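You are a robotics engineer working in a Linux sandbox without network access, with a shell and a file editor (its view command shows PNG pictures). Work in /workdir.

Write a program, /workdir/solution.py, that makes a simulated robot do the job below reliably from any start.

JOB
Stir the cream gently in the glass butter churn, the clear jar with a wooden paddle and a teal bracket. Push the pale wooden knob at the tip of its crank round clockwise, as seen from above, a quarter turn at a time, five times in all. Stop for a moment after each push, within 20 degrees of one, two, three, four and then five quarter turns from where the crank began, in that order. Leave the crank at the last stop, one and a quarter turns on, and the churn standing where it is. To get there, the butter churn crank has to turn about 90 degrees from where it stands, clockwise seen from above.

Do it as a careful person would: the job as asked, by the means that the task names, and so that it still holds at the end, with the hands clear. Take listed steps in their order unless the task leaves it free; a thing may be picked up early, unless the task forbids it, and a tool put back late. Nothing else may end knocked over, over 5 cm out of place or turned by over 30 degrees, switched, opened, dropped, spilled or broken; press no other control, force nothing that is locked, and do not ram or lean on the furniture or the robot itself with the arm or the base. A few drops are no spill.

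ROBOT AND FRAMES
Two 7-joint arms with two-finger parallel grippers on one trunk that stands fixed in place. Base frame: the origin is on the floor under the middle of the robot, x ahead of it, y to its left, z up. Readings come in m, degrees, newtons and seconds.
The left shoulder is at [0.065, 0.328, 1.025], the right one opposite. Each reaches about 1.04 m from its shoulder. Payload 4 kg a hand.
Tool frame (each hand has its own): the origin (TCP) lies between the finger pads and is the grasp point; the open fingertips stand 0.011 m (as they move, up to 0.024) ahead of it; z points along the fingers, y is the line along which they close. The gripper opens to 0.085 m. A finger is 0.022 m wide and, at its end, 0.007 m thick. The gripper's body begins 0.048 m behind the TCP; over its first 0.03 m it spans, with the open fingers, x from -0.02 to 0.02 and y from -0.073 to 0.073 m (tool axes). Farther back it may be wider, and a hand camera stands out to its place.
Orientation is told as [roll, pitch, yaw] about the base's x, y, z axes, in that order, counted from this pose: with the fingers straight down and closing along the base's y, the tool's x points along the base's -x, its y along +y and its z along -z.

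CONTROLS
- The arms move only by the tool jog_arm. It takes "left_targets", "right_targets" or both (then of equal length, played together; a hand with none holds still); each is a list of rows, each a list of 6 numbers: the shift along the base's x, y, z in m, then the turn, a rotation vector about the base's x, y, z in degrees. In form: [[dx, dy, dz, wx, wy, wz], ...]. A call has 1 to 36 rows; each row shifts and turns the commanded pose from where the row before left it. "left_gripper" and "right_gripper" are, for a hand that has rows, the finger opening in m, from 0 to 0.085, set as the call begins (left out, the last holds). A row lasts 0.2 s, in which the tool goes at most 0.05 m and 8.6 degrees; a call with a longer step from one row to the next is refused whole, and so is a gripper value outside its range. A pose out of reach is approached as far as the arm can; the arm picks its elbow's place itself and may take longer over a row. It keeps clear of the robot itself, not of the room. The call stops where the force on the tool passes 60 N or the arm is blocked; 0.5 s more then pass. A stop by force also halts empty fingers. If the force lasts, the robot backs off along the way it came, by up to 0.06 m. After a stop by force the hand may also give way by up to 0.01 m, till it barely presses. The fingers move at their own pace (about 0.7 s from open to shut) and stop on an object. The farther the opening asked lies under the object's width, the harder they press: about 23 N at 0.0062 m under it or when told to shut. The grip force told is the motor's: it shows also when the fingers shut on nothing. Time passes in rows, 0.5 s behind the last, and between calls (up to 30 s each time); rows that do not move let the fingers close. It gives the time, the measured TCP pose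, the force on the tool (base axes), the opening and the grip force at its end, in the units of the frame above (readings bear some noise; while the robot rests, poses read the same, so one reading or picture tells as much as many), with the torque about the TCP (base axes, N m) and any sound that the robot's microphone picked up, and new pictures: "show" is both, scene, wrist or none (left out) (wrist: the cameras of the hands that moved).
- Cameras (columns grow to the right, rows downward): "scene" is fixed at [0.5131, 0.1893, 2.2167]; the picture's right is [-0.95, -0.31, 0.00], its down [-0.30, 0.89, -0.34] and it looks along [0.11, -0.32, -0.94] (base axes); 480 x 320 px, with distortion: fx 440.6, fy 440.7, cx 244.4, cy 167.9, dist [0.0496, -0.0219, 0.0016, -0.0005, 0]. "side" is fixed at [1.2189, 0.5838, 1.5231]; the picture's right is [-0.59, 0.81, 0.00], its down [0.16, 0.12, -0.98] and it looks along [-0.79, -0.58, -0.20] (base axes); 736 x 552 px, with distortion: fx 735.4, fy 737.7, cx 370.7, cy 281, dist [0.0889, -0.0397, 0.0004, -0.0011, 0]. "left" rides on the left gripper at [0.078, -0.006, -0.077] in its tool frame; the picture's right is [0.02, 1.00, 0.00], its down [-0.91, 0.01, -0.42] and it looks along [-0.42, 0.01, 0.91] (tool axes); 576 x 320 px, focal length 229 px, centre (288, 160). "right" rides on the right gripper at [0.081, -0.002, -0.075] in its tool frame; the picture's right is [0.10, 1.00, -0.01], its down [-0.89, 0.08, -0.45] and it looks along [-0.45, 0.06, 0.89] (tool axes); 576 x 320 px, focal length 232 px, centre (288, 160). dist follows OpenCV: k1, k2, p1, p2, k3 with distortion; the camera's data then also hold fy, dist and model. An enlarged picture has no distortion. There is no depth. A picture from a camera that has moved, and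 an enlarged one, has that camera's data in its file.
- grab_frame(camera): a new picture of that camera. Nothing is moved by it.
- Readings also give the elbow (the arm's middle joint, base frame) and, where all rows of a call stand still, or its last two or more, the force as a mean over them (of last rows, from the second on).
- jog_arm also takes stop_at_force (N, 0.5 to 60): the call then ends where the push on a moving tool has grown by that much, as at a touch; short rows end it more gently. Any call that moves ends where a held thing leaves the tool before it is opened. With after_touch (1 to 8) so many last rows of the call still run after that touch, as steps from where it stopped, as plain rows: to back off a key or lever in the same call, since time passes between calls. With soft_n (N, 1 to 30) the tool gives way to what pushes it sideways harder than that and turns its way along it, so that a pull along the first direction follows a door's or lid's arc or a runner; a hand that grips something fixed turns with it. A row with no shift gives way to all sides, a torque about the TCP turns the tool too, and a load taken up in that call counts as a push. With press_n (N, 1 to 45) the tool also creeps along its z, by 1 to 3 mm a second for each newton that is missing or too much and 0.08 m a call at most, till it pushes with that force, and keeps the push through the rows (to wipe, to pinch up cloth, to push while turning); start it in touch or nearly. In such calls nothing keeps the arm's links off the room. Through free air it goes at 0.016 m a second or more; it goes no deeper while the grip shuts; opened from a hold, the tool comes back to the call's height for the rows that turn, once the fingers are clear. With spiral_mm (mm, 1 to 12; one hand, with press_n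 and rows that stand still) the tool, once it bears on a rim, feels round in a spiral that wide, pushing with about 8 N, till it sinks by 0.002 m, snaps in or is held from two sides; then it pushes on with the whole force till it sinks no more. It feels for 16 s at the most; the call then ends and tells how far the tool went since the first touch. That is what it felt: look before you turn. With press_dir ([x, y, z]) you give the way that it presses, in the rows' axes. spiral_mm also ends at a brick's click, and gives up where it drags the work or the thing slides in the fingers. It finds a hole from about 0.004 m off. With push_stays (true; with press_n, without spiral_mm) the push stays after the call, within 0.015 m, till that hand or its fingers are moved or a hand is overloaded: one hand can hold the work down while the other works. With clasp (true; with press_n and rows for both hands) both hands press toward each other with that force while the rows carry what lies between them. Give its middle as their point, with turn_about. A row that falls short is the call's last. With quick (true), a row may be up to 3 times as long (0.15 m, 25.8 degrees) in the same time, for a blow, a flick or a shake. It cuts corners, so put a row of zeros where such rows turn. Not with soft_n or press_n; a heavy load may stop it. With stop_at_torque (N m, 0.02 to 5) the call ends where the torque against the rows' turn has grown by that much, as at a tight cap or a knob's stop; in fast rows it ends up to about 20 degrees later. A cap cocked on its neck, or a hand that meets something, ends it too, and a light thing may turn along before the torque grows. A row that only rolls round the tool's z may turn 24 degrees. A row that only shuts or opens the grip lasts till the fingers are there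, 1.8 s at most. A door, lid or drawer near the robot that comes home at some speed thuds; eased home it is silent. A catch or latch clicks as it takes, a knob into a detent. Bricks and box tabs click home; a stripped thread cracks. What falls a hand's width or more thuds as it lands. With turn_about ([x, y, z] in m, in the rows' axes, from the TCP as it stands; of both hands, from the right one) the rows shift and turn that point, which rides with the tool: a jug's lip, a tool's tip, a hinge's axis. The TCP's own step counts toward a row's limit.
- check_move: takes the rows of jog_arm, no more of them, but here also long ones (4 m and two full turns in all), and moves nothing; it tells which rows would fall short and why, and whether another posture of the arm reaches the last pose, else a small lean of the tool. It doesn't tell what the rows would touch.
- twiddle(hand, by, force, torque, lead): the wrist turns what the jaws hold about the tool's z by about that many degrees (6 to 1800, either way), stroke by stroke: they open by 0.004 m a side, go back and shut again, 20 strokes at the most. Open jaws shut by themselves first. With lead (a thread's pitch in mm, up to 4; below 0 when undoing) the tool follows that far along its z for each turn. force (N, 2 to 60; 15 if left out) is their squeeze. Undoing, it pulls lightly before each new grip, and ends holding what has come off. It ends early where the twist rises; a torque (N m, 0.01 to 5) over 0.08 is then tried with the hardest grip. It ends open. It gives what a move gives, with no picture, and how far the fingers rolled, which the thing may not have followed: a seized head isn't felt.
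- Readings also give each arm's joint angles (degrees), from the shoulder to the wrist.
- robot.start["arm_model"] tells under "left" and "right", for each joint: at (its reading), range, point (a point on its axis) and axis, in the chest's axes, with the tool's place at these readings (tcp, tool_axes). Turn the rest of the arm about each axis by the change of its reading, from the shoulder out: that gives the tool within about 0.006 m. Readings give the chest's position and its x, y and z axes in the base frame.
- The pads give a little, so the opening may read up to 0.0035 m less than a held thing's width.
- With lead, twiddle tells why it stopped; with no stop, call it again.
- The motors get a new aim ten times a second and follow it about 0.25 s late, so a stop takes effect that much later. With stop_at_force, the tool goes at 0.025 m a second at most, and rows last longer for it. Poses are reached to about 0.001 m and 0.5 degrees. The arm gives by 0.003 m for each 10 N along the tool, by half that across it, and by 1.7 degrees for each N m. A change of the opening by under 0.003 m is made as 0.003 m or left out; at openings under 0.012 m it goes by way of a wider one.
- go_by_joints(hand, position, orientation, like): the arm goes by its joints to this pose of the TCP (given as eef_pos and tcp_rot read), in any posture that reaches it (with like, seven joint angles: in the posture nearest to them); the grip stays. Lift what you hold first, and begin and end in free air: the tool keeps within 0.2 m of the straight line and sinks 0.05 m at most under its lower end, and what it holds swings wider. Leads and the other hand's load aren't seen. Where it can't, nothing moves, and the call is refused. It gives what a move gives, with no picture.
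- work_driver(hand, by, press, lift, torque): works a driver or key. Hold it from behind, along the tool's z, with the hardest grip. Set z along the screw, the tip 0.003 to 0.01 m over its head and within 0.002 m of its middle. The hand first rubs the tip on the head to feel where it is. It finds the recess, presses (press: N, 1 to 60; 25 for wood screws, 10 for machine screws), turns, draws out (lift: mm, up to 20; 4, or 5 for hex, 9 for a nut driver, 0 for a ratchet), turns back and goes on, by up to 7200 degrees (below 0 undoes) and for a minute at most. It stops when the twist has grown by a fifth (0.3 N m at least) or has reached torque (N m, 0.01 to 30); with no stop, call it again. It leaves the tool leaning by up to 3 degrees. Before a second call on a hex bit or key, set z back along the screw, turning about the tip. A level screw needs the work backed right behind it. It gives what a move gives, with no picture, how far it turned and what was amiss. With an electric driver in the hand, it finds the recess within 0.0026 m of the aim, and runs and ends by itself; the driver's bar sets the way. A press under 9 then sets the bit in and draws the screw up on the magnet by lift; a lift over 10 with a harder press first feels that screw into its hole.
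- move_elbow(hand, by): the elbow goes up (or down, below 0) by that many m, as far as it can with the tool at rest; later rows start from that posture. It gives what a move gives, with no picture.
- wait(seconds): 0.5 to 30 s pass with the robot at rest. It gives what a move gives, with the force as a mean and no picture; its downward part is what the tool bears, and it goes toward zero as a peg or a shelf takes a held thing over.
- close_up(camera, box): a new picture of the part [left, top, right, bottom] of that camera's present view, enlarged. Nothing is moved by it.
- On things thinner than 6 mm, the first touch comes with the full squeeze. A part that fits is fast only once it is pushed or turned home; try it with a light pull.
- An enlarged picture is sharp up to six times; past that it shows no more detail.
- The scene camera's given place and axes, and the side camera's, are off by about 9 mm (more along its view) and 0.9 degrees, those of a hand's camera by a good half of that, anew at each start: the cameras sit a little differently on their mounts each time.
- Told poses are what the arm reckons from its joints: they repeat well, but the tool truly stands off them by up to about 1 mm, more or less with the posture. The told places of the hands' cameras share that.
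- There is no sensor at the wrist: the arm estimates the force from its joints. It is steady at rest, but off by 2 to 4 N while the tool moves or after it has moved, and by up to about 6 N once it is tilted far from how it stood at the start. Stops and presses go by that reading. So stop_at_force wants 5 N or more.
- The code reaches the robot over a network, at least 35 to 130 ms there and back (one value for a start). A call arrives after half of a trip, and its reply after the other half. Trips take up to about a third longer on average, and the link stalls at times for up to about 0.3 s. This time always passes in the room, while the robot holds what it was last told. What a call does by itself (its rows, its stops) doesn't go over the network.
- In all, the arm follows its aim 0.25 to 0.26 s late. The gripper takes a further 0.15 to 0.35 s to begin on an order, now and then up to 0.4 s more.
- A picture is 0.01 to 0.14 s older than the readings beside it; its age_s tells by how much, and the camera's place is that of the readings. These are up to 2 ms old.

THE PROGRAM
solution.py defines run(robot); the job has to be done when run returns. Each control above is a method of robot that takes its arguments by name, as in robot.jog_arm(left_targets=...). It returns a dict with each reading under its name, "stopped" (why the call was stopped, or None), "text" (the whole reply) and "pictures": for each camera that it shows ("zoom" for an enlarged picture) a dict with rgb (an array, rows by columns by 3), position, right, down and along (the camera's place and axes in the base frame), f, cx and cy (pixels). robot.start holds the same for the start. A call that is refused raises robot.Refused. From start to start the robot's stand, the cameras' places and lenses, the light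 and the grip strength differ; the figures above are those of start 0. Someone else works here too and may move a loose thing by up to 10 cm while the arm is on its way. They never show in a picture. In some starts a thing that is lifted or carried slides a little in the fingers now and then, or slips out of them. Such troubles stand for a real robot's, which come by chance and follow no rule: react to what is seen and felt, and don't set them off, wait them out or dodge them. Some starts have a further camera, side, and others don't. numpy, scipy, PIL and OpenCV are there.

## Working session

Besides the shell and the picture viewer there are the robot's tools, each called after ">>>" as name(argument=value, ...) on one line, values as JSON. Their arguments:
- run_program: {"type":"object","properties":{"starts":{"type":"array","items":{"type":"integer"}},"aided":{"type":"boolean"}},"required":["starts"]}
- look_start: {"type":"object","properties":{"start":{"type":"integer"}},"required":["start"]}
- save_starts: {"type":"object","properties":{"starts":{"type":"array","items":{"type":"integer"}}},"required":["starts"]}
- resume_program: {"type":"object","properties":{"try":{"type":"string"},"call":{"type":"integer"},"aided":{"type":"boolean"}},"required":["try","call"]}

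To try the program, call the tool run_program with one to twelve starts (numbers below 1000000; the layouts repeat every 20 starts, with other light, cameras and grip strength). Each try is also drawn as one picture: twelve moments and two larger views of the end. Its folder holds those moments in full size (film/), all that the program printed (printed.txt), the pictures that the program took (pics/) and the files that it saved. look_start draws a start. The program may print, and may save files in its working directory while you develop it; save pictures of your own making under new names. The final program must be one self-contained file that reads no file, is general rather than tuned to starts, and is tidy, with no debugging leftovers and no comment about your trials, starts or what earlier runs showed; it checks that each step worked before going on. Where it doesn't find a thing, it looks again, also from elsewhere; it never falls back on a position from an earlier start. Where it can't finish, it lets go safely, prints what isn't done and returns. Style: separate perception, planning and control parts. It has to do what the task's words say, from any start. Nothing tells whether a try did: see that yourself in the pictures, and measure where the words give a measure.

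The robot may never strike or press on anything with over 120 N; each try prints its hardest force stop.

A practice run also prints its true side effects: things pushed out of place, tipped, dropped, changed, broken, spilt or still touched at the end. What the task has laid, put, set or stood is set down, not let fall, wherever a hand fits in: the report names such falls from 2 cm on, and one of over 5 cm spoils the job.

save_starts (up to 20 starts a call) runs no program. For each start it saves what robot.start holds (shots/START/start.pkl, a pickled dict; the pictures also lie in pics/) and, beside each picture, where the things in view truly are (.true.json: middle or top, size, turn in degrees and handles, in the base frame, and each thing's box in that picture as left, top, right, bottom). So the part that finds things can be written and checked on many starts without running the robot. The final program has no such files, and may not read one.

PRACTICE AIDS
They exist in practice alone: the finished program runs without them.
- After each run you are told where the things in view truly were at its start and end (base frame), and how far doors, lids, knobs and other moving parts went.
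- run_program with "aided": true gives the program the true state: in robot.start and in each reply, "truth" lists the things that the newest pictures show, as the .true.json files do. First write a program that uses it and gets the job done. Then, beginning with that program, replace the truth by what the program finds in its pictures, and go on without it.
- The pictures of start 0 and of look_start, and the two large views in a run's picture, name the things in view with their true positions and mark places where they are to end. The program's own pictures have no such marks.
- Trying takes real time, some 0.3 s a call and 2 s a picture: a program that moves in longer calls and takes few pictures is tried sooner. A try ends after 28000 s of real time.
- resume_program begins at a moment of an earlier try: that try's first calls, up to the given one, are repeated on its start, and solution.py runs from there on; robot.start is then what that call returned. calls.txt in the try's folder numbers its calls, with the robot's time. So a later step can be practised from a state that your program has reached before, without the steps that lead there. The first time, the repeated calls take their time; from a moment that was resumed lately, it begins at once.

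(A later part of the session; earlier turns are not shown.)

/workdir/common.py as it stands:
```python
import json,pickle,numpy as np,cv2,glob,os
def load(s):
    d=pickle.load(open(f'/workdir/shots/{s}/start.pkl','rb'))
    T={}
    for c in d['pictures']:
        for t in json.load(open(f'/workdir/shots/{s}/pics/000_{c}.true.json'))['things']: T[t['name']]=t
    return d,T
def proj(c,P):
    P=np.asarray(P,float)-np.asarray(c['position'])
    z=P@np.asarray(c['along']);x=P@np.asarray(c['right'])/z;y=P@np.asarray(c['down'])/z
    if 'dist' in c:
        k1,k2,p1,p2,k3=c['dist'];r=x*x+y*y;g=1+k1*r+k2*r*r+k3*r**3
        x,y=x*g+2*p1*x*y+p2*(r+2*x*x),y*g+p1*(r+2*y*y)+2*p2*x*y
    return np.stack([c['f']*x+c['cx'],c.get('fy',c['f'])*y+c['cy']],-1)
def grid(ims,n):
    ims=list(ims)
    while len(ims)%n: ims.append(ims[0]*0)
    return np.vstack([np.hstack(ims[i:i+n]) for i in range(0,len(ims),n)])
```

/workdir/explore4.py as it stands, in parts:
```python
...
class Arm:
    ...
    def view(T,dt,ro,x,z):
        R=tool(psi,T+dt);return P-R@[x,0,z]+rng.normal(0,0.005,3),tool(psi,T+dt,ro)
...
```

>>> run_program(starts=[9,13,1,17,18,12], aided=true)

```text
start 9: the program ran to its end; ended at 102 s after 42 calls; force stops 0; side effects: none; picture: runs/007_start9/film.png
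truly, at the start (base frame, m): butter churn crank middle [0.597, 0.358, 1.128], turned to 0.0 degrees (shut 0.0, open 360.0); butter churn middle [0.602, 0.336, 1.083], turned 110.0 degrees; citrus press middle [0.436, 0.587, 1.109], turned 120.0 degrees; spice mill crank middle [0.671, 0.177, 1.173], turned to 0.0 degrees (shut 0.0, open 360.0); cream jug middle [0.662, 0.556, 1.035], turned -151.0 degrees; citrus press lever middle [0.42, 0.578, 1.4], turned to -70.0 degrees (shut -70.0, open 8.0); spice mill middle [0.72, 0.155, 1.066], turned 155.0 degrees; spice mill drawer middle [0.729, 0.175, 1.013], slid to 0.0 (shut 0.0, open 0.075); vinegar bottle middle [0.785, 0.388, 1.096], turned 172.0 degrees
truly, at the end (base frame, m): butter churn crank middle [0.625, 0.344, 1.128], turned to -451.7 degrees (shut 0.0, open 360.0); citrus press lever middle [0.42, 0.578, 1.4], turned to -70.0 degrees (shut -70.0, open 8.0); spice mill crank middle [0.671, 0.177, 1.173], turned to 0.0 degrees (shut 0.0, open 360.0); butter churn middle [0.602, 0.336, 1.083], turned 110.0 degrees; vinegar bottle middle [0.785, 0.388, 1.096], turned 172.0 degrees; citrus press middle [0.436, 0.587, 1.109], turned 120.0 degrees; cream jug middle [0.662, 0.556, 1.035], turned -151.0 degrees; bottle of ginger ale middle [0.816, 0.265, 1.109], turned 73.0 degrees; spice mill middle [0.72, 0.155, 1.066], turned 155.0 degrees; spice mill drawer middle [0.729, 0.175, 1.013], slid to 0.0 (shut 0.0, open 0.075)
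truly, parts that move: butter churn crank turns from 0 (shut) to 360 (open) degrees: 0 at the start, -451.7 to 0 on the way, -451.7 at the end; spice mill crank turns from 0 (shut) to 360 (open) degrees: 0 at the start, 0 to 0 on the way, 0 at the end; citrus press lever turns from -70 (shut) to 8 (open) degrees: -70 at the start, -70 to -70 on the way, -70 at the end; spice mill drawer slides from 0 (shut) to 75 (open) mm: 0 at the start, 0 to 0 on the way, 0 at the end; kitchen scale tare button slides from 0 (shut) to 2 (open) mm: -0 at the start, -0 to -0 on the way, -0 at the end
left 40 30 [(-1.9, 0), (-0.7, 0), (-1.0, 0), (-0.9, 0), (-1.7, 0)]

start 13: the program ran to its end; ended at 102 s after 42 calls; force stops 0; side effects: none; picture: runs/007_start13/film.png
truly, at the start (base frame, m): butter churn crank middle [0.739, 0.041, 1.124], turned to 0.0 degrees (shut 0.0, open 360.0); citrus press middle [0.707, 0.352, 1.105], turned 77.0 degrees; salad spinner crank middle [0.719, 0.542, 1.155], turned to 0.0 degrees (shut 0.0, open 360.0); spice mill middle [0.747, -0.189, 1.061], turned 96.0 degrees; citrus press lever middle [0.689, 0.357, 1.398], turned to -70.0 degrees (shut -70.0, open 8.0); spice mill crank middle [0.741, -0.136, 1.17], turned to 0.0 degrees (shut 0.0, open 360.0); salad spinner middle [0.71, 0.63, 1.053], turned 96.0 degrees; nutcracker lever middle [0.754, -0.551, 1.226], turned to -95.0 degrees (shut -95.0, open 8.0)
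truly, at the end (base frame, m): butter churn crank middle [0.755, 0.013, 1.124], turned to -451.1 degrees (shut 0.0, open 360.0); spice mill crank middle [0.741, -0.136, 1.17], turned to 0.0 degrees (shut 0.0, open 360.0); butter churn middle [0.731, 0.02, 1.079], turned 75.0 degrees; citrus press middle [0.707, 0.352, 1.105], turned 77.0 degrees; spice mill middle [0.747, -0.189, 1.061], turned 96.0 degrees; salad spinner crank middle [0.719, 0.542, 1.155], turned to 0.0 degrees (shut 0.0, open 360.0); tub of vanilla ice cream middle [0.901, -0.145, 1.032], turned -34.0 degrees; citrus press lever middle [0.689, 0.357, 1.398], turned to -70.0 degrees (shut -70.0, open 8.0); salad spinner middle [0.71, 0.63, 1.053], turned 96.0 degrees
truly, parts that move: butter churn crank turns from 0 (shut) to 360 (open) degrees: 0 at the start, -451.1 to 0 on the way, -451.1 at the end; salad spinner crank turns from 0 (shut) to 360 (open) degrees: 0 at the start, 0 to 0 on the way, 0 at the end; citrus press lever turns from -70 (shut) to 8 (open) degrees: -70 at the start, -70 to -70 on the way, -70 at the end; spice mill crank turns from 0 (shut) to 360 (open) degrees: 0 at the start, 0 to 0 on the way, 0 at the end; nutcracker lever turns from -95 (shut) to 8 (open) degrees: -95 at the start, -95 to -95 on the way, -95 at the end; spice mill drawer slides from 0 (shut) to 75 (open) mm: 0 at the start, 0 to 0 on the way, 0 at the end
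right 55 54 [(-2.0, 0), (-1.8, 0), (0.0, 0), (-0.7, 0), (-1.1, 0)]

start 1: the program ran to its end; ended at 103 s after 42 calls; force stops 0; side effects: none; picture: runs/007_start1/film.png
truly, at the start (base frame, m): butter churn crank middle [0.598, -0.035, 0.99], turned to 0.0 degrees (shut 0.0, open 360.0); nutcracker lever middle [0.556, -0.53, 1.08], turned to -95.0 degrees (shut -95.0, open 8.0); citrus press lever middle [0.619, 0.215, 1.231], turned to -70.0 degrees (shut -70.0, open 8.0); spice mill crank middle [0.622, -0.194, 1.031], turned to 0.0 degrees (shut 0.0, open 360.0); salad spinner crank middle [0.656, 0.425, 1.017], turned to -0.0 degrees (shut 0.0, open 360.0); spice mill middle [0.624, -0.241, 0.935], turned 93.0 degrees; citrus press middle [0.635, 0.211, 0.974], turned 76.0 degrees; spice mill drawer middle [0.643, -0.24, 0.889], slid to 0.0 (shut 0.0, open 0.066); salad spinner middle [0.658, 0.503, 0.928], turned 88.0 degrees; salad spinner basket middle [0.658, 0.526, 0.913], turned to -0.0 degrees (shut 0.0, open 360.0); butter churn middle [0.607, -0.053, 0.95], turned 124.0 degrees; lid middle [0.765, -0.296, 0.926], turned 80.0 degrees; nutcracker middle [0.687, -0.534, 0.892], turned 88.0 degrees
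truly, at the end (base frame, m): butter churn crank middle [0.625, -0.041, 0.99], turned to -451.8 degrees (shut 0.0, open 360.0); spice mill crank middle [0.622, -0.194, 1.031], turned to 0.0 degrees (shut 0.0, open 360.0); butter churn middle [0.607, -0.053, 0.95], turned 124.0 degrees; citrus press lever middle [0.619, 0.215, 1.231], turned to -70.0 degrees (shut -70.0, open 8.0); salad spinner crank middle [0.656, 0.425, 1.017], turned to -0.0 degrees (shut 0.0, open 360.0); spice mill middle [0.624, -0.241, 0.935], turned 93.0 degrees; citrus press middle [0.635, 0.211, 0.974], turned 76.0 degrees; bottle of ginger ale middle [0.774, -0.211, 0.974], turned -164.0 degrees; spice mill drawer middle [0.643, -0.24, 0.889], slid to 0.0 (shut 0.0, open 0.066); bottle of hot sauce middle [0.787, -0.097, 0.933], turned -26.0 degrees; salad spinner middle [0.658, 0.503, 0.928], turned 88.0 degrees; cream jug middle [0.787, 0.046, 0.907], turned -141.0 degrees; lid middle [0.765, -0.296, 0.926], turned 80.0 degrees; salad spinner basket middle [0.658, 0.526, 0.913], turned to -0.0 degrees (shut 0.0, open 360.0); jar of peppercorns middle [0.765, -0.296, 0.896], turned 80.0 degrees
truly, parts that move: butter churn crank turns from 0 (shut) to 360 (open) degrees: 0 at the start, -451.8 to 0 on the way, -451.8 at the end; nutcracker lever turns from -95 (shut) to 8 (open) degrees: -95 at the start, -95 to -95 on the way, -95 at the end; citrus press lever turns from -70 (shut) to 8 (open) degrees: -70 at the start, -70 to -70 on the way, -70 at the end; spice mill crank turns from 0 (shut) to 360 (open) degrees: 0 at the start, 0 to 0 on the way, 0 at the end; salad spinner crank turns from 0 (shut) to 360 (open) degrees: -0 at the start, -0 to -0 on the way, -0 at the end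; spice mill drawer slides from 0 (shut) to 66 (open) mm: 0 at the start, 0 to 0 on the way, 0 at the end; salad spinner basket turns from 0 (shut) to 360 (open) degrees: -0 at the start, -0 to -0 on the way, -0 at the end
right 35 30 [(-2.5, 0), (-1.2, 0), (-2.3, 0), (-1.7, 0), (-1.8, 0)]

start 17: the program ran to its end; ended at 101 s after 42 calls; force stops 0; side effects: none; picture: runs/007_start17/film.png
truly, at the start (base frame, m): butter churn crank middle [0.672, -0.016, 1.125], turned to 0.0 degrees (shut 0.0, open 360.0); citrus press middle [0.694, 0.25, 1.106], turned 131.0 degrees; spice mill middle [0.699, -0.329, 1.062], turned 39.0 degrees; salad spinner crank middle [0.689, 0.509, 1.156], turned to 0.0 degrees (shut 0.0, open 360.0); spice mill crank middle [0.74, -0.295, 1.171], turned to 0.0 degrees (shut 0.0, open 360.0); nutcracker lever middle [0.647, -0.586, 1.227], turned to -95.0 degrees (shut -95.0, open 8.0); salad spinner middle [0.685, 0.598, 1.054], turned 92.0 degrees; citrus press lever middle [0.68, 0.238, 1.399], turned to -70.0 degrees (shut -70.0, open 8.0); butter churn middle [0.673, -0.038, 1.079], turned 98.0 degrees; salad spinner basket middle [0.684, 0.625, 1.037], turned to 0.0 degrees (shut 0.0, open 360.0)
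truly, at the end (base frame, m): butter churn crank middle [0.697, -0.036, 1.125], turned to -453.2 degrees (shut 0.0, open 360.0); lid middle [0.826, -0.214, 1.225], turned -36.0 degrees; spice mill crank middle [0.74, -0.295, 1.171], turned to 0.0 degrees (shut 0.0, open 360.0); butter churn middle [0.673, -0.038, 1.079], turned 98.0 degrees; citrus press middle [0.694, 0.25, 1.106], turned 131.0 degrees; citrus press lever middle [0.68, 0.238, 1.399], turned to -70.0 degrees (shut -70.0, open 8.0); salad spinner crank middle [0.689, 0.509, 1.156], turned to 0.0 degrees (shut 0.0, open 360.0); soda bottle middle [0.826, -0.214, 1.105], turned -36.0 degrees; salad spinner middle [0.685, 0.598, 1.054], turned 92.0 degrees; spice mill middle [0.699, -0.329, 1.062], turned 39.0 degrees; salad spinner basket middle [0.684, 0.625, 1.037], turned to 0.0 degrees (shut 0.0, open 360.0)
truly, parts that move: butter churn crank turns from 0 (shut) to 360 (open) degrees: 0 at the start, -453.2 to 0 on the way, -453.2 at the end; salad spinner crank turns from 0 (shut) to 360 (open) degrees: 0 at the start, 0 to 0 on the way, 0 at the end; spice mill crank turns from 0 (shut) to 360 (open) degrees: 0 at the start, 0 to 0 on the way, 0 at the end; nutcracker lever turns from -95 (shut) to 8 (open) degrees: -95 at the start, -95 to -95 on the way, -95 at the end; citrus press lever turns from -70 (shut) to 8 (open) degrees: -70 at the start, -70 to -70 on the way, -70 at the end; salad spinner basket turns from 0 (shut) to 360 (open) degrees: 0 at the start, 0 to 0 on the way, 0 at the end
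right 45 45 [(-2.2, 0), (-2.2, 0), (-2.6, 0), (-2.4, 0), (-3.2, 0)]

start 18: the program ran to its end; ended at 105 s after 42 calls; force stops 0; side effects: none; picture: runs/007_start18/film.png
truly, at the start (base frame, m): butter churn crank middle [0.591, -0.03, 1.014], turned to 0.0 degrees (shut 0.0, open 360.0); spice mill crank middle [0.636, -0.294, 1.056], turned to 0.0 degrees (shut 0.0, open 360.0); spice mill middle [0.599, -0.325, 0.958], turned 40.0 degrees; nutcracker lever middle [0.546, -0.555, 1.106], turned to -95.0 degrees (shut -95.0, open 8.0); spice mill drawer middle [0.612, -0.341, 0.91], slid to 0.0 (shut 0.0, open 0.068); lid middle [0.686, -0.205, 1.01], turned -85.0 degrees; salad spinner crank middle [0.629, 0.43, 1.042], turned to -0.0 degrees (shut 0.0, open 360.0); citrus press lever middle [0.579, 0.176, 1.262], turned to -70.0 degrees (shut -70.0, open 8.0); custard carton middle [0.686, -0.205, 0.947], turned -85.0 degrees; lid middle [0.756, -0.28, 0.948], turned 108.0 degrees; citrus press middle [0.597, 0.176, 0.997], turned 90.0 degrees; jar of peppercorns middle [0.756, -0.28, 0.917], turned 108.0 degrees; salad spinner middle [0.63, 0.51, 0.95], turned 90.0 degrees; butter churn middle [0.604, -0.045, 0.973], turned 137.0 degrees; nutcracker middle [0.681, -0.556, 0.913], turned 90.0 degrees; salad spinner basket middle [0.63, 0.534, 0.935], turned to -0.0 degrees (shut 0.0, open 360.0)
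truly, at the end (base frame, m): butter churn crank middle [0.62, -0.03, 1.014], turned to -451.6 degrees (shut 0.0, open 360.0); citrus press lever middle [0.579, 0.176, 1.262], turned to -70.0 degrees (shut -70.0, open 8.0); lid middle [0.686, -0.205, 1.01], turned -85.0 degrees; salad spinner crank middle [0.629, 0.43, 1.042], turned to -0.0 degrees (shut 0.0, open 360.0); spice mill crank middle [0.636, -0.294, 1.056], turned to 0.0 degrees (shut 0.0, open 360.0); butter churn middle [0.604, -0.045, 0.973], turned 137.0 degrees; citrus press middle [0.597, 0.176, 0.997], turned 90.0 degrees; custard carton middle [0.686, -0.205, 0.947], turned -85.0 degrees; salad spinner middle [0.63, 0.51, 0.95], turned 90.0 degrees; salad spinner basket middle [0.63, 0.534, 0.935], turned to -0.0 degrees (shut 0.0, open 360.0); spice mill middle [0.599, -0.325, 0.958], turned 40.0 degrees; lid middle [0.756, -0.28, 0.948], turned 108.0 degrees; cream jug middle [0.785, 0.046, 0.929], turned 149.0 degrees; spice mill drawer middle [0.612, -0.341, 0.91], slid to 0.0 (shut 0.0, open 0.068); jar of peppercorns middle [0.756, -0.28, 0.917], turned 108.0 degrees
truly, parts that move: butter churn crank turns from 0 (shut) to 360 (open) degrees: 0 at the start, -451.6 to 0 on the way, -451.6 at the end; spice mill crank turns from 0 (shut) to 360 (open) degrees: 0 at the start, 0 to 0 on the way, 0 at the end; nutcracker lever turns from -95 (shut) to 8 (open) degrees: -95 at the start, -95 to -95 on the way, -95 at the end; spice mill drawer slides from 0 (shut) to 68 (open) mm: 0 at the start, 0 to 0 on the way, 0 at the end; salad spinner crank turns from 0 (shut) to 360 (open) degrees: -0 at the start, -0 to -0 on the way, -0 at the end; citrus press lever turns from -70 (shut) to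 8 (open) degrees: -70 at the start, -70 to -70 on the way, -70 at the end; salad spinner basket turns from 0 (shut) to 360 (open) degrees: -0 at the start, -0 to -0 on the way, -0 at the end; kitchen scale tare button slides from 0 (shut) to 2 (open) mm: -0 at the start, -0 to -0 on the way, -0 at the end
right 35 30 [(-1.9, 0), (-2.6, 0), (-2.4, 0), (-0.6, 0), (-1.6, 0)]

start 12: the program ran to its end; ended at 100 s after 42 calls; force stops 0; side effects: none; picture: runs/007_start12/film.png
truly, at the start (base frame, m): butter churn crank middle [0.732, -0.008, 1.087], turned to 0.0 degrees (shut 0.0, open 360.0); drink can middle [0.653, -0.295, 1.006], turned -135.0 degrees; citrus press middle [0.74, 0.2, 1.068], turned 78.0 degrees; spice mill crank middle [0.755, -0.21, 1.13], turned to 0.0 degrees (shut 0.0, open 360.0); nutcracker lever middle [0.7, -0.566, 1.184], turned to -95.0 degrees (shut -95.0, open 8.0); spice mill middle [0.782, -0.254, 1.026], turned 121.0 degrees; citrus press lever middle [0.722, 0.203, 1.35], turned to -70.0 degrees (shut -70.0, open 8.0); salad spinner middle [0.76, 0.568, 1.018], turned 91.0 degrees
truly, at the end (base frame, m): butter churn crank middle [0.751, -0.031, 1.087], turned to -451.5 degrees (shut 0.0, open 360.0); spice mill crank middle [0.755, -0.21, 1.13], turned to 0.0 degrees (shut 0.0, open 360.0); citrus press lever middle [0.722, 0.203, 1.35], turned to -70.0 degrees (shut -70.0, open 8.0); butter churn middle [0.728, -0.029, 1.043], turned 86.0 degrees; drink can middle [0.653, -0.295, 1.006], turned -135.0 degrees; spice mill middle [0.782, -0.254, 1.026], turned 121.0 degrees; spice mill drawer middle [0.8, -0.243, 0.975], slid to 0.0 (shut 0.0, open 0.072); citrus press middle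 [0.74, 0.2, 1.068], turned 78.0 degrees; salad spinner crank middle [0.762, 0.483, 1.116], turned to 0.0 degrees (shut 0.0, open 360.0); cream jug middle [0.925, 0.076, 0.999], turned 154.0 degrees; salad spinner middle [0.76, 0.568, 1.018], turned 91.0 degrees
truly, parts that move: butter churn crank turns from 0 (shut) to 360 (open) degrees: 0 at the start, -451.5 to 0 on the way, -451.5 at the end; spice mill crank turns from 0 (shut) to 360 (open) degrees: 0 at the start, 0 to 0 on the way, 0 at the end; nutcracker lever turns from -95 (shut) to 8 (open) degrees: -95 at the start, -95 to -95 on the way, -95 at the end; citrus press lever turns from -70 (shut) to 8 (open) degrees: -70 at the start, -70 to -70 on the way, -70 at the end; salad spinner crank turns from 0 (shut) to 360 (open) degrees: 0 at the start, 0 to 0 on the way, 0 at the end; spice mill drawer slides from 0 (shut) to 72 (open) mm: 0 at the start, 0 to 0 on the way, 0 at the end; kitchen scale tare button slides from 0 (shut) to 2 (open) mm: -0 at the start, -0 to -0 on the way, -0 at the end
right 45 45 [(-0.9, 0), (-0.2, 0), (-1.5, 0), (-0.8, 0), (-1.5, 0)]
```

```bash
cd /workdir; cat >> common.py <<'E'
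def runlog(name):
    L=pickle.load(open(f'/workdir/runs/{name}/log.pkl','rb'))
    h=list(L[1]['pictures'])[0]
    out=[]
    for i,x in enumerate(L):
        t=[t for t in x['truth'] if t['name']=='butter churn crank']
        out.append((x['pictures'][h if i else 'scene'],t[0] if t else None,x))
    return h,out
E
python - <<'E'
from common import *
ims=[]
for s,idx in ((17,(1,2,3,7,8,9)),(12,(1,4,5,10,11,12)),(18,(1,2,6,7,8,9))):
    h,L=runlog(f'007_start{s}')
    ims+=[L[i][0]['rgb'][:,153:423,::-1] for i in idx]
cv2.imwrite('pics/a.png',grid(ims,6))
E
```

```text
(no output)
```

View /workdir/pics/a.png

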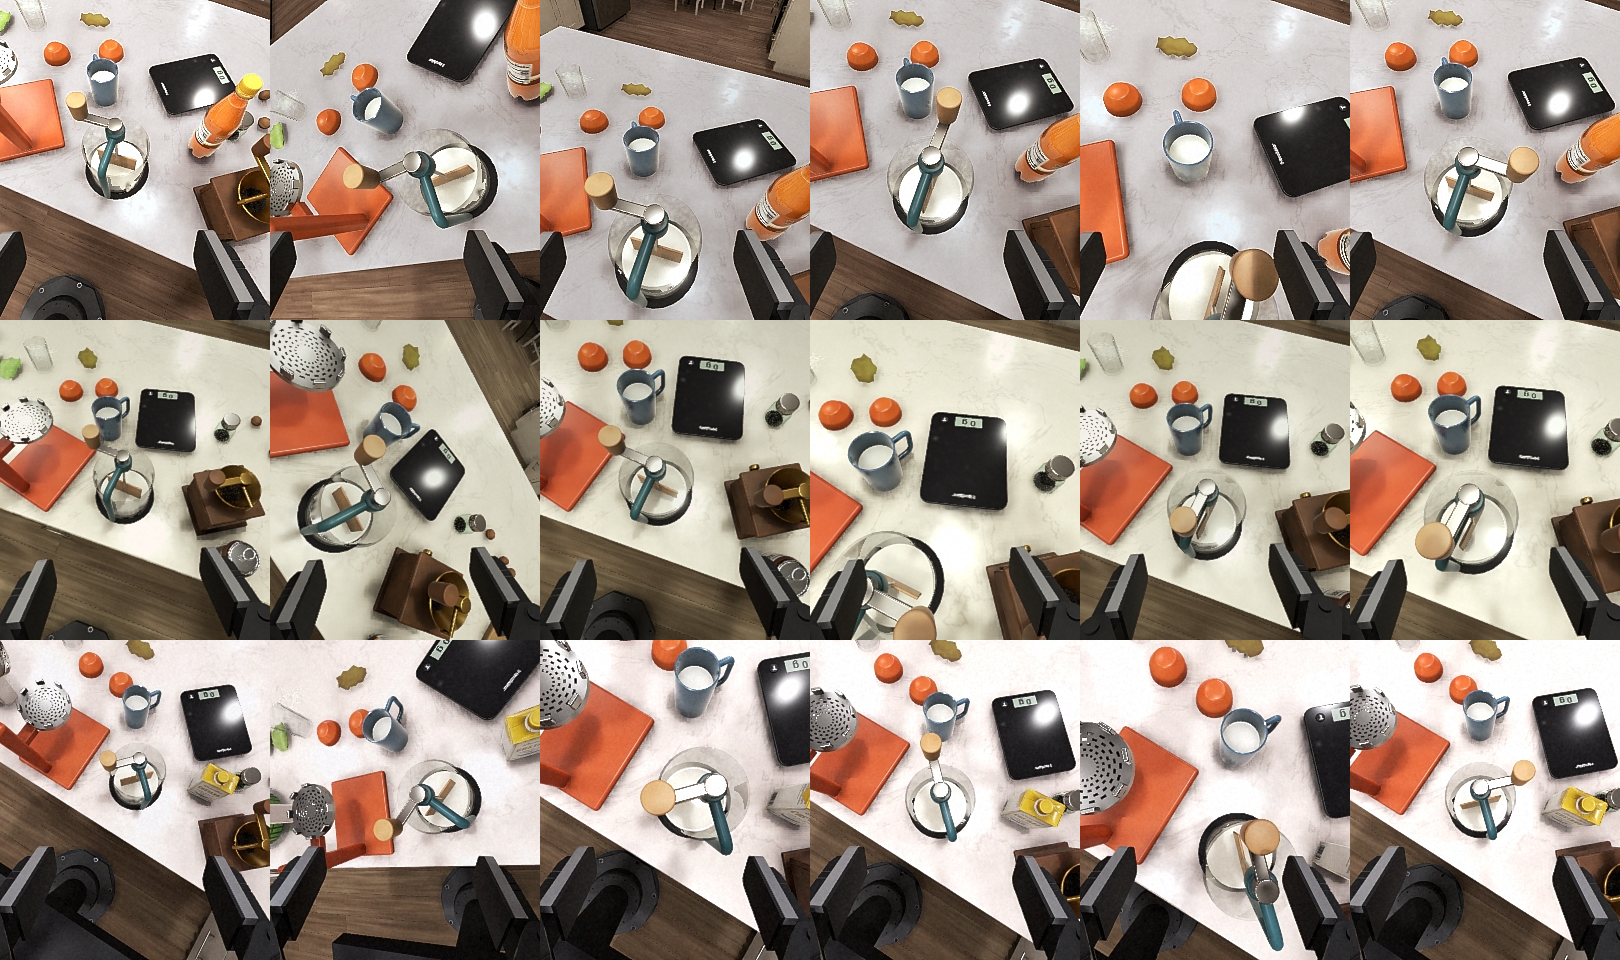

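```bash
cd /workdir; cat > perc.py <<'E'
from dataclasses import dataclass, replace

import cv2
import numpy as np
from scipy.ndimage import map_coordinates
from scipy.optimize import least_squares
from scipy.spatial import ConvexHull
from scipy.spatial.transform import Rotation

UP = np.array([0.0, 0.0, 1.0])

# The churn's shape at size 1, in m from the crank's bearing; its size is measured.
CRANK_RADIUS = 0.055
KNOB_RADIUS = 0.0135
KNOB_TOP = 0.047
BAR_HEIGHT = -0.011
POST_OFFSET = 0.072
TUBE_RADIUS = 0.0065
FOOT_RADIUS = 0.075
FOOT_HEIGHT = -0.187


def wrap(angle):
    """The same angle within half a turn of zero (radians)."""
    return (angle + np.pi) % (2 * np.pi) - np.pi


def direction(angle):
    """Level unit vectors at these angles from the base's x."""
    return np.stack([np.cos(angle), np.sin(angle), np.zeros_like(angle)], axis=-1)


def circle(centre, radius, count=32, lean=0.0):
    """Points on a level circle, or on one leaned about y by that many degrees."""
    points = radius * direction(np.linspace(0, 2 * np.pi, count, endpoint=False))
    return np.asarray(centre) + Rotation.from_euler("y", lean, degrees=True).apply(points)


def spin(points, angle):
    """Points turned about the vertical; the angles broadcast against them."""
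    return (points[..., :1] * direction(angle) + points[..., 1:2] * direction(angle + np.pi / 2)
            + points[..., 2:] * UP)


def lathe(x, profile):
    """Points on an upright round part, from its (radius, height) profile."""
    return np.vstack([circle([x, 0, z], radius) for radius, z in profile])


def tube(*stations):
    """Points on a piece of the bracket, from its (x, z, lean) cross-sections."""
    return np.vstack([circle([x, 0, z], TUBE_RADIUS, lean=lean) for x, z, lean in stations])


@dataclass
class Part:
    """A convex piece of the churn. One without a colour only hides others."""
    points: np.ndarray
    colour: str = None
    on_crank: bool = False


# In the order in which they hide one another from above.
PARTS = [
    Part(lathe(CRANK_RADIUS, [(0.011, 0.008), (KNOB_RADIUS, KNOB_TOP - 0.002), (0.012, KNOB_TOP)]), "wood", True),
    Part(np.vstack([lathe(x, [(0.006, 0.002), (0.006, 0.007)]) for x in (0, CRANK_RADIUS)]), None, True),
    Part(lathe(0, [(0.011, -0.003), (0.011, 0.009)])),
    Part(lathe(0, [(0.0155, -0.019), (0.0155, -0.004)]), "teal"),
    Part(tube((0.01, BAR_HEIGHT, 90), (POST_OFFSET - 0.012, BAR_HEIGHT, 90)), "teal"),
    Part(tube((POST_OFFSET - 0.012, BAR_HEIGHT, 90), (POST_OFFSET - 0.0035, BAR_HEIGHT - 0.0035, 135),
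              (POST_OFFSET, BAR_HEIGHT - 0.012, 0)), "teal"),
    Part(tube((POST_OFFSET, BAR_HEIGHT - 0.012, 0), (POST_OFFSET, FOOT_HEIGHT, 0)), "teal"),
    Part(lathe(0, [(0.062, FOOT_HEIGHT), (0.062, -0.055)])),
    Part(lathe(0, [(FOOT_RADIUS, FOOT_HEIGHT - 0.003), (FOOT_RADIUS, FOOT_HEIGHT)]), "dark"),
]
COLOURS = ("wood", "teal", "dark")


@dataclass
class Churn:
    """Where the churn stands; the angles are radians from the base's x."""
    pivot: np.ndarray
    bracket: float
    crank: float
    size: float = 1.0

    def place(self, points, on_crank):
        """Model points in the base frame."""
        return self.pivot + self.size * spin(points, np.where(on_crank, self.crank, self.bracket))

    def changed(self, step):
        """A copy changed by (x, y, bracket, crank, z, size) or by the first few of them."""
        x, y, bracket, crank, z, size = np.pad(step, (0, 6 - len(step)))
        return Churn(self.pivot + [x, y, z], self.bracket + bracket, self.crank + crank, self.size + size)


def ramp(value, zero, one):
    return np.clip((value - zero) / (one - zero), 0, 1)


def colour_maps(rgb):
    """How much each pixel looks like pale wood, teal paint and the black foot."""
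    rgb = cv2.GaussianBlur(rgb.astype(np.float32), (0, 0), 0.6)
    grey = rgb.mean(axis=2)
    white = np.median(rgb[grey >= np.percentile(grey, 70)], axis=0)
    rgb = rgb / np.maximum(white, 1)
    red, green, blue = np.log(rgb + 0.05).transpose(2, 0, 1)
    value = rgb.max(axis=2)
    warmth = red - blue
    redness = (red - green) / np.maximum(warmth, 0.05)
    wood = (ramp(warmth, 0.12, 0.3) * ramp(warmth, 1.3, 1.0) * ramp(redness, 0.72, 0.58)
            * ramp(redness, 0.05, 0.18) * ramp(value, 0.25, 0.45))
    teal = ramp(np.minimum(green, blue) - red, 0.06, 0.25) * ramp(value, 0.1, 0.2)
    dark = ramp(value, 0.55, 0.3) * ramp(np.abs(warmth), 0.45, 0.25)
    return {"wood": wood, "teal": teal, "dark": dark}


def sample(image, pixels):
    """Values of a one-channel image between its pixels; zero outside it."""
    return map_coordinates(image, [pixels[..., 1], pixels[..., 0]], order=1)


class View:
    """A picture with its camera. mount corrects the camera's told place and axes."""

    def __init__(self, picture, mount=np.zeros(6)):
        self.position = np.asarray(picture["position"], float)
        self.axes = np.array([picture[name] for name in ("right", "down", "along")], float)
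        self.focal = np.array([picture["f"], picture.get("fy", picture["f"])])
        self.centre = np.array([picture["cx"], picture["cy"]]) - 0.5
        self.mount = mount
        rgb = np.ascontiguousarray(picture["rgb"], np.uint8)
        if picture.get("dist") is not None:
            matrix = np.diag([*self.focal, 1.0])
            matrix[:2, 2] = self.centre
            maps = cv2.initUndistortRectifyMap(matrix, np.asarray(picture["dist"], float), None,
                                               matrix, rgb.shape[1::-1], cv2.CV_32FC1)
            rgb = cv2.remap(rgb, *maps, cv2.INTER_CUBIC, borderMode=cv2.BORDER_REPLICATE)
        self.maps = colour_maps(rgb)
        self.lab = cv2.split(cv2.cvtColor(rgb.astype(np.float32) / 255, cv2.COLOR_RGB2Lab))

    def project(self, points, mount=None):
        mount = self.mount if mount is None else mount
        local = ((points - self.position) @ self.axes.T - mount[:3]) @ Rotation.from_rotvec(mount[3:]).as_matrix()
        return self.centre + self.focal * local[..., :2] / np.maximum(local[..., 2:], 0.01)

    def rays(self, pixels):
        """Directions through pixels, scaled to a depth of 1 m."""
        return (pixels - self.centre) / self.focal @ self.axes[:2] + self.axes[2]

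    def shows(self, pixels, margin=3):
        return np.all((pixels >= margin) & (pixels < np.array(self.lab[0].shape[::-1]) - margin), axis=-1)

    def share(self, colour, points):
        """Mean likeness to a colour over the last axis of a set of base-frame points."""
        return sample(self.maps[colour], self.project(points)).mean(axis=-1)


def propose(view, size, count=4):
    """Rough poses where the colours suggest a black foot, a teal bracket and a wooden knob."""
    near_teal = cv2.dilate((view.maps["teal"] > 0.5).astype(np.uint8), np.ones((7, 7), np.uint8))
    rays = view.rays(2 * np.argwhere(near_teal[::2, ::2])[:, ::-1])
    pivots = (view.position + rays[:, None] * np.geomspace(0.17, 1.7, 60)[:, None]).reshape(-1, 3)
    pivots = pivots[(np.abs(pivots[:, 2] - 1.1) < 0.35) & (np.hypot(*pivots.T[:2]) < 1.2)]

    def share(colour, points):
        return view.share(colour, pivots.reshape(-1, *[1] * (points.ndim - 1), 3) + size * points)

    foot = (share("dark", circle(FOOT_HEIGHT * UP, FOOT_RADIUS - 0.005, 20))
            - share("dark", circle(FOOT_HEIGHT * UP, FOOT_RADIUS + 0.008, 20))
            - share("dark", circle((FOOT_HEIGHT + 0.025) * UP, 0.035, 6)))
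    best = np.argsort(-foot)[:500]
    pivots, foot = pivots[best], foot[best]
    angles = np.linspace(0, 2 * np.pi, 60, endpoint=False)[:, None]
    bar = np.linspace([0.015, 0, BAR_HEIGHT], [POST_OFFSET - 0.006, 0, BAR_HEIGHT], 8)
    beside = np.vstack([bar[2:] + [0, side, 0] for side in (-0.016, 0.016)])
    bracket = share("teal", spin(bar, angles)) - share("teal", spin(beside, angles))
    top = [CRANK_RADIUS, 0, KNOB_TOP - 0.005]
    knob = share("wood", spin(circle(top, 0.008, 8), angles)) - share("wood", spin(circle(top, 0.022, 12), angles))
    score = foot + bracket.max(axis=1) + knob.max(axis=1)
    pixels = view.project(pivots)
    guesses = []
    while len(guesses) < count and score.max(initial=0) > 1.0:
        i = score.argmax()
        guesses.append(Churn(pivots[i], angles[bracket[i].argmax(), 0], angles[knob[i].argmax(), 0], size))
        score[np.linalg.norm(pixels - pixels[i], axis=1) < 5] = 0
    return guesses


def outline(view, churn):
    """For each coloured part, the model points on its visible outline and their outward normals."""
    hulls = [ConvexHull(view.project(churn.place(part.points, part.on_crank))) for part in PARTS]
    for i, (part, hull) in enumerate(zip(PARTS, hulls)):
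        if part.colour is None:
            continue
        loop = np.append(hull.vertices, hull.vertices[0])
        sides = np.diff(hull.points[loop], axis=0)
        lengths = np.linalg.norm(sides, axis=1)
        run = np.append(0, np.cumsum(lengths))
        stops = np.arange(0, run[-1], max(1.5, run[-1] / 80))
        points = np.column_stack([np.interp(stops, run, axis) for axis in part.points[loop].T])
        normals = (sides[:, ::-1] * [1, -1] / lengths[:, None])[np.searchsorted(run, stops, "right") - 1]
        pixels = view.project(churn.place(points, part.on_crank))
        seen = view.shows(pixels)
        for j, other in enumerate(hulls):
            if j < i or (j > i and PARTS[j].colour == part.colour):
                seen &= (pixels @ other.equations[:, :2].T + other.equations[:, 2]).max(axis=1) > 1.5
        yield part, points[seen], normals[seen]


def nearest_edges(view, colour, pixels, normals, reach):
    """Where a colour ends along each normal, within reach pixels, and whether it ends clearly."""
    steps = np.arange(-reach, reach + 0.1, 0.25)
    line = pixels[:, None] + steps[:, None] * normals[:, None]

    def drop(image, half):
        return sample(image, line - half * normals[:, None]) - sample(image, line + half * normals[:, None])

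    slope = np.sqrt(sum(drop(channel, 0.75) ** 2 for channel in view.lab))
    contrast = drop(view.maps[colour], 2.0)
    peak = np.zeros(slope.shape, bool)
    peak[:, 1:-1] = (slope[:, 1:-1] >= slope[:, :-2]) & (slope[:, 1:-1] >= slope[:, 2:])
    score = (peak & (slope > 4) & (contrast > 0.25)) * contrast * np.sqrt(slope) * np.exp(-0.5 * (steps / reach) ** 2)
    return line[np.arange(len(line)), score.argmax(axis=1)], score.max(axis=1) > 0


class Match:
    """The churn's outline in one view, paired with the edges found near it."""

    def __init__(self, view, churn, reach):
        self.view = view
        pieces = []
        for part, points, normals in outline(view, churn):
            pixels = view.project(churn.place(points, part.on_crank))
            pieces.append((points, normals, np.full(len(points), part.on_crank), np.full(len(points), part.colour),
                           *nearest_edges(view, part.colour, pixels, normals, reach)))
        self.points, self.normals, self.on_crank, self.colour, self.edges, self.found = map(np.concatenate, zip(*pieces))

    def misfit(self, churn, mount=None):
        """Distance in pixels from the outline to each edge; zero where none was found."""
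        pixels = self.view.project(churn.place(self.points, self.on_crank), mount)
        return ((pixels - self.edges) * self.normals).sum(axis=1) * self.found

    def support(self):
        """The share of the knob's, the bracket's and the foot's outline that edges bear out."""
        return np.array([self.found[self.colour == name].sum() / max((self.colour == name).sum(), 5) for name in COLOURS])


def solve(residuals, count):
    return least_squares(residuals, np.zeros(count), loss="soft_l1", f_scale=0.4, x_scale="jac", max_nfev=30).x


def refine(view, churn, fixed_height):
    """Pull a rough pose onto the edges of one view."""
    for reach in (6, 4, 3, 2):
        match = Match(view, churn, reach)
        if match.found.sum() < 20:
            break
        stiffness = np.array([100, 100, 5, 5, 30][:4 if fixed_height else 5])
        churn = churn.changed(solve(lambda step: np.append(match.misfit(churn.changed(step)), step * stiffness), len(stiffness)))
    return churn
E
cat > e1.py <<'E'
from common import *
from perc import *
import time,sys
def draw(c,v,ch,w=None):
    u=v.project(ch.pivot-[0,0,0.03]);w=w or int(v.focal[0]*0.12/((ch.pivot-v.position)@v.axes[2]));k=300/(2*w)
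    M=np.array([[k,0,150-k*u[0]],[0,k,150-k*u[1]]])
    rgb=(cv2.cvtColor(cv2.merge(v.lab),cv2.COLOR_Lab2BGR)*255).clip(0,255).astype(np.uint8)
    im=cv2.warpAffine(rgb,M,(300,300),flags=cv2.INTER_CUBIC);m=Match(v,ch,2)
    for p,f in zip(v.project(ch.place(m.points,m.on_crank)),m.found): cv2.circle(im,tuple(np.round(M@[*p,1]).astype(int).tolist()),1,(0,255,0) if f else (0,0,255),-1)
    return im
if __name__=='__main__':
    ims=[]
    for s in range(40):
        d,T=load(s);t=T['butter churn crank'];p=np.array(t['pivot']);a=np.arctan2(*(t['handles'][0]-p)[1::-1])
        t0=time.time();c=d['pictures']['scene'];v=View(c);o=[]
        for g in propose(v,1.0):
            ch=refine(v,g,False);o.append((Match(v,ch,2).support(),ch))
        o.sort(key=lambda x:-x[0].sum())
        print(s,'%.1f'%(time.time()-t0),[(su.round(1).tolist(),int(np.linalg.norm(v.project(ch.pivot)-v.project(p)))) for su,ch in o[:1]+o[-1:]],((o[0][1].pivot-p)*1e3).round(),np.degrees(wrap(o[0][1].crank-a)).round())
        ims.append(draw(c,v,o[0][1]))
    cv2.imwrite('pics/a.png',grid(ims[:10],5))
E
python e1.py
```

```text
0 0.4 [([1.0, 0.7, 1.0], 0), ([0.5, 0.6, 1.0], 0)] [-15.  19.  76.] -0.0
1 0.3 [([0.9, 0.7, 1.0], 11), ([0.6, 0.4, 0.0], 41)] [ 20. -40. -92.] -4.0
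2 0.3 [([1.0, 0.9, 1.0], 3), ([0.5, 0.2, 0.0], 51)] [-7. 12. 26.] -1.0
3 0.3 [([1.0, 0.7, 1.0], 9), ([0.5, 0.8, 0.1], 23)] [-15. -19.  53.] 1.0
4 0.3 [([1.0, 0.6, 1.0], 10), ([0.5, 0.4, 0.0], 40)] [ 34.  12. -85.] -2.0
5 0.3 [([1.0, 0.6, 1.0], 8), ([0.5, 0.8, 0.0], 32)] [  6. -16. -17.] 1.0
6 0.3 [([1.0, 0.5, 1.0], 5), ([1.0, 0.5, 1.0], 5)] [13.  8. 20.] 1.0
7 0.3 [([1.0, 0.8, 1.0], 14), ([0.3, 0.8, 1.0], 14)] [15. 20. 49.] -0.0
8 0.3 [([1.0, 0.8, 1.0], 5), ([0.3, 0.7, 1.0], 5)] [-23.   5.  27.] 1.0
9 0.3 [([1.0, 0.8, 1.0], 5), ([0.2, 0.8, 1.0], 6)] [-11. -25.  52.] -0.0
10 0.3 [([1.0, 0.4, 1.0], 2), ([1.0, 0.4, 1.0], 3)] [  0. -14.  55.] -3.0
11 0.3 [([1.0, 0.6, 0.9], 1), ([1.0, 0.5, 0.9], 2)] [ -4.  -6. -23.] -3.0
12 0.3 [([0.7, 0.6, 1.0], 8), ([0.6, 1.0, 0.0], 21)] [12.  4. 39.] 2.0
13 0.3 [([1.0, 1.0, 1.0], 4), ([0.6, 0.0, 0.1], 52)] [-26.   1.  68.] 2.0
14 0.3 [([1.0, 0.5, 1.0], 1), ([1.0, 0.4, 1.0], 2)] [ 4. -2. 40.] -1.0
15 0.3 [([1.0, 1.0, 1.0], 2), ([0.2, 1.0, 1.0], 2)] [-8.  4. 31.] 1.0
16 0.3 [([1.0, 0.4, 1.0], 3), ([1.0, 0.6, 0.3], 16)] [ -9.  11. -39.] 1.0
17 0.3 [([1.0, 0.5, 1.0], 4), ([1.0, 0.5, 1.0], 4)] [-20.  10.  50.] -1.0
18 0.2 [([1.0, 0.9, 1.0], 9), ([0.0, 0.1, 0.0], 254)] [ 28.  19. -47.] 4.0
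19 0.3 [([1.0, 0.6, 1.0], 8), ([1.0, 0.6, 1.0], 8)] [ -1. -21. -30.] -0.0
20 0.3 [([1.0, 0.5, 1.0], 3), ([0.6, 0.5, 0.3], 20)] [-2. 22. 61.] -1.0
21 0.3 [([1.0, 0.6, 1.0], 6), ([0.5, 0.4, 0.0], 19)] [-20.  10. -92.] 4.0
22 0.3 [([1.0, 0.6, 1.0], 3), ([0.4, 0.6, 1.0], 3)] [-17.  -3.  27.] -2.0
23 0.3 [([1.0, 0.4, 1.0], 0), ([1.0, 0.2, 0.0], 39)] [-17.  15.  55.] 1.0
24 0.3 [([1.0, 0.8, 1.0], 5), ([1.0, 0.3, 0.0], 16)] [ 37.  -2. -90.] -0.0
25 0.3 [([1.0, 0.9, 1.0], 1), ([0.7, 0.6, 0.0], 26)] [ 27.  -7. -75.] -2.0
26 0.3 [([1.0, 0.7, 1.0], 7), ([0.5, 0.4, 0.0], 43)] [-16. -17.  25.] -3.0
27 0.3 [([1.0, 0.5, 1.0], 0), ([0.7, 0.2, 0.2], 113)] [-16.   5.  65.] 1.0
28 0.3 [([1.0, 0.9, 1.0], 5), ([0.6, 1.0, 0.5], 8)] [-12. -12.  28.] 2.0
29 0.3 [([0.9, 0.6, 1.0], 3), ([0.4, 1.0, 0.0], 25)] [-2.  5. 53.] 1.0
30 0.3 [([1.0, 0.6, 1.0], 2), ([1.0, 0.7, 0.1], 12)] [16. -4. 66.] -0.0
31 0.3 [([1.0, 0.6, 1.0], 2), ([0.5, 0.8, 0.1], 25)] [ 4. -3.  5.] 2.0
32 0.3 [([1.0, 1.0, 1.0], 0), ([0.3, 0.9, 1.0], 0)] [-12.   4.  23.] -1.0
33 0.3 [([1.0, 0.4, 1.0], 1), ([0.3, 0.4, 1.0], 1)] [-11.   7.  56.] -2.0
34 0.3 [([1.0, 0.7, 1.0], 2), ([1.0, 0.7, 1.0], 2)] [-4.  1. 17.] -1.0
35 0.3 [([1.0, 0.8, 1.0], 5), ([0.5, 0.4, 0.0], 51)] [-21.  11.  31.] -0.0
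36 0.3 [([1.0, 0.8, 1.0], 2), ([1.0, 0.7, 1.0], 2)] [-15.  16. -61.] 2.0
37 0.3 [([1.0, 0.7, 1.0], 5), ([0.3, 0.7, 1.0], 5)] [-27.  11.  57.] -1.0
38 0.3 [([1.0, 0.4, 1.0], 6), ([1.0, 0.6, 0.1], 18)] [ -8. -18. -28.] -1.0
39 0.3 [([1.0, 0.9, 1.0], 5), ([0.1, 0.1, 0.2], 228)] [ 36.  -8. -56.] -2.0
```

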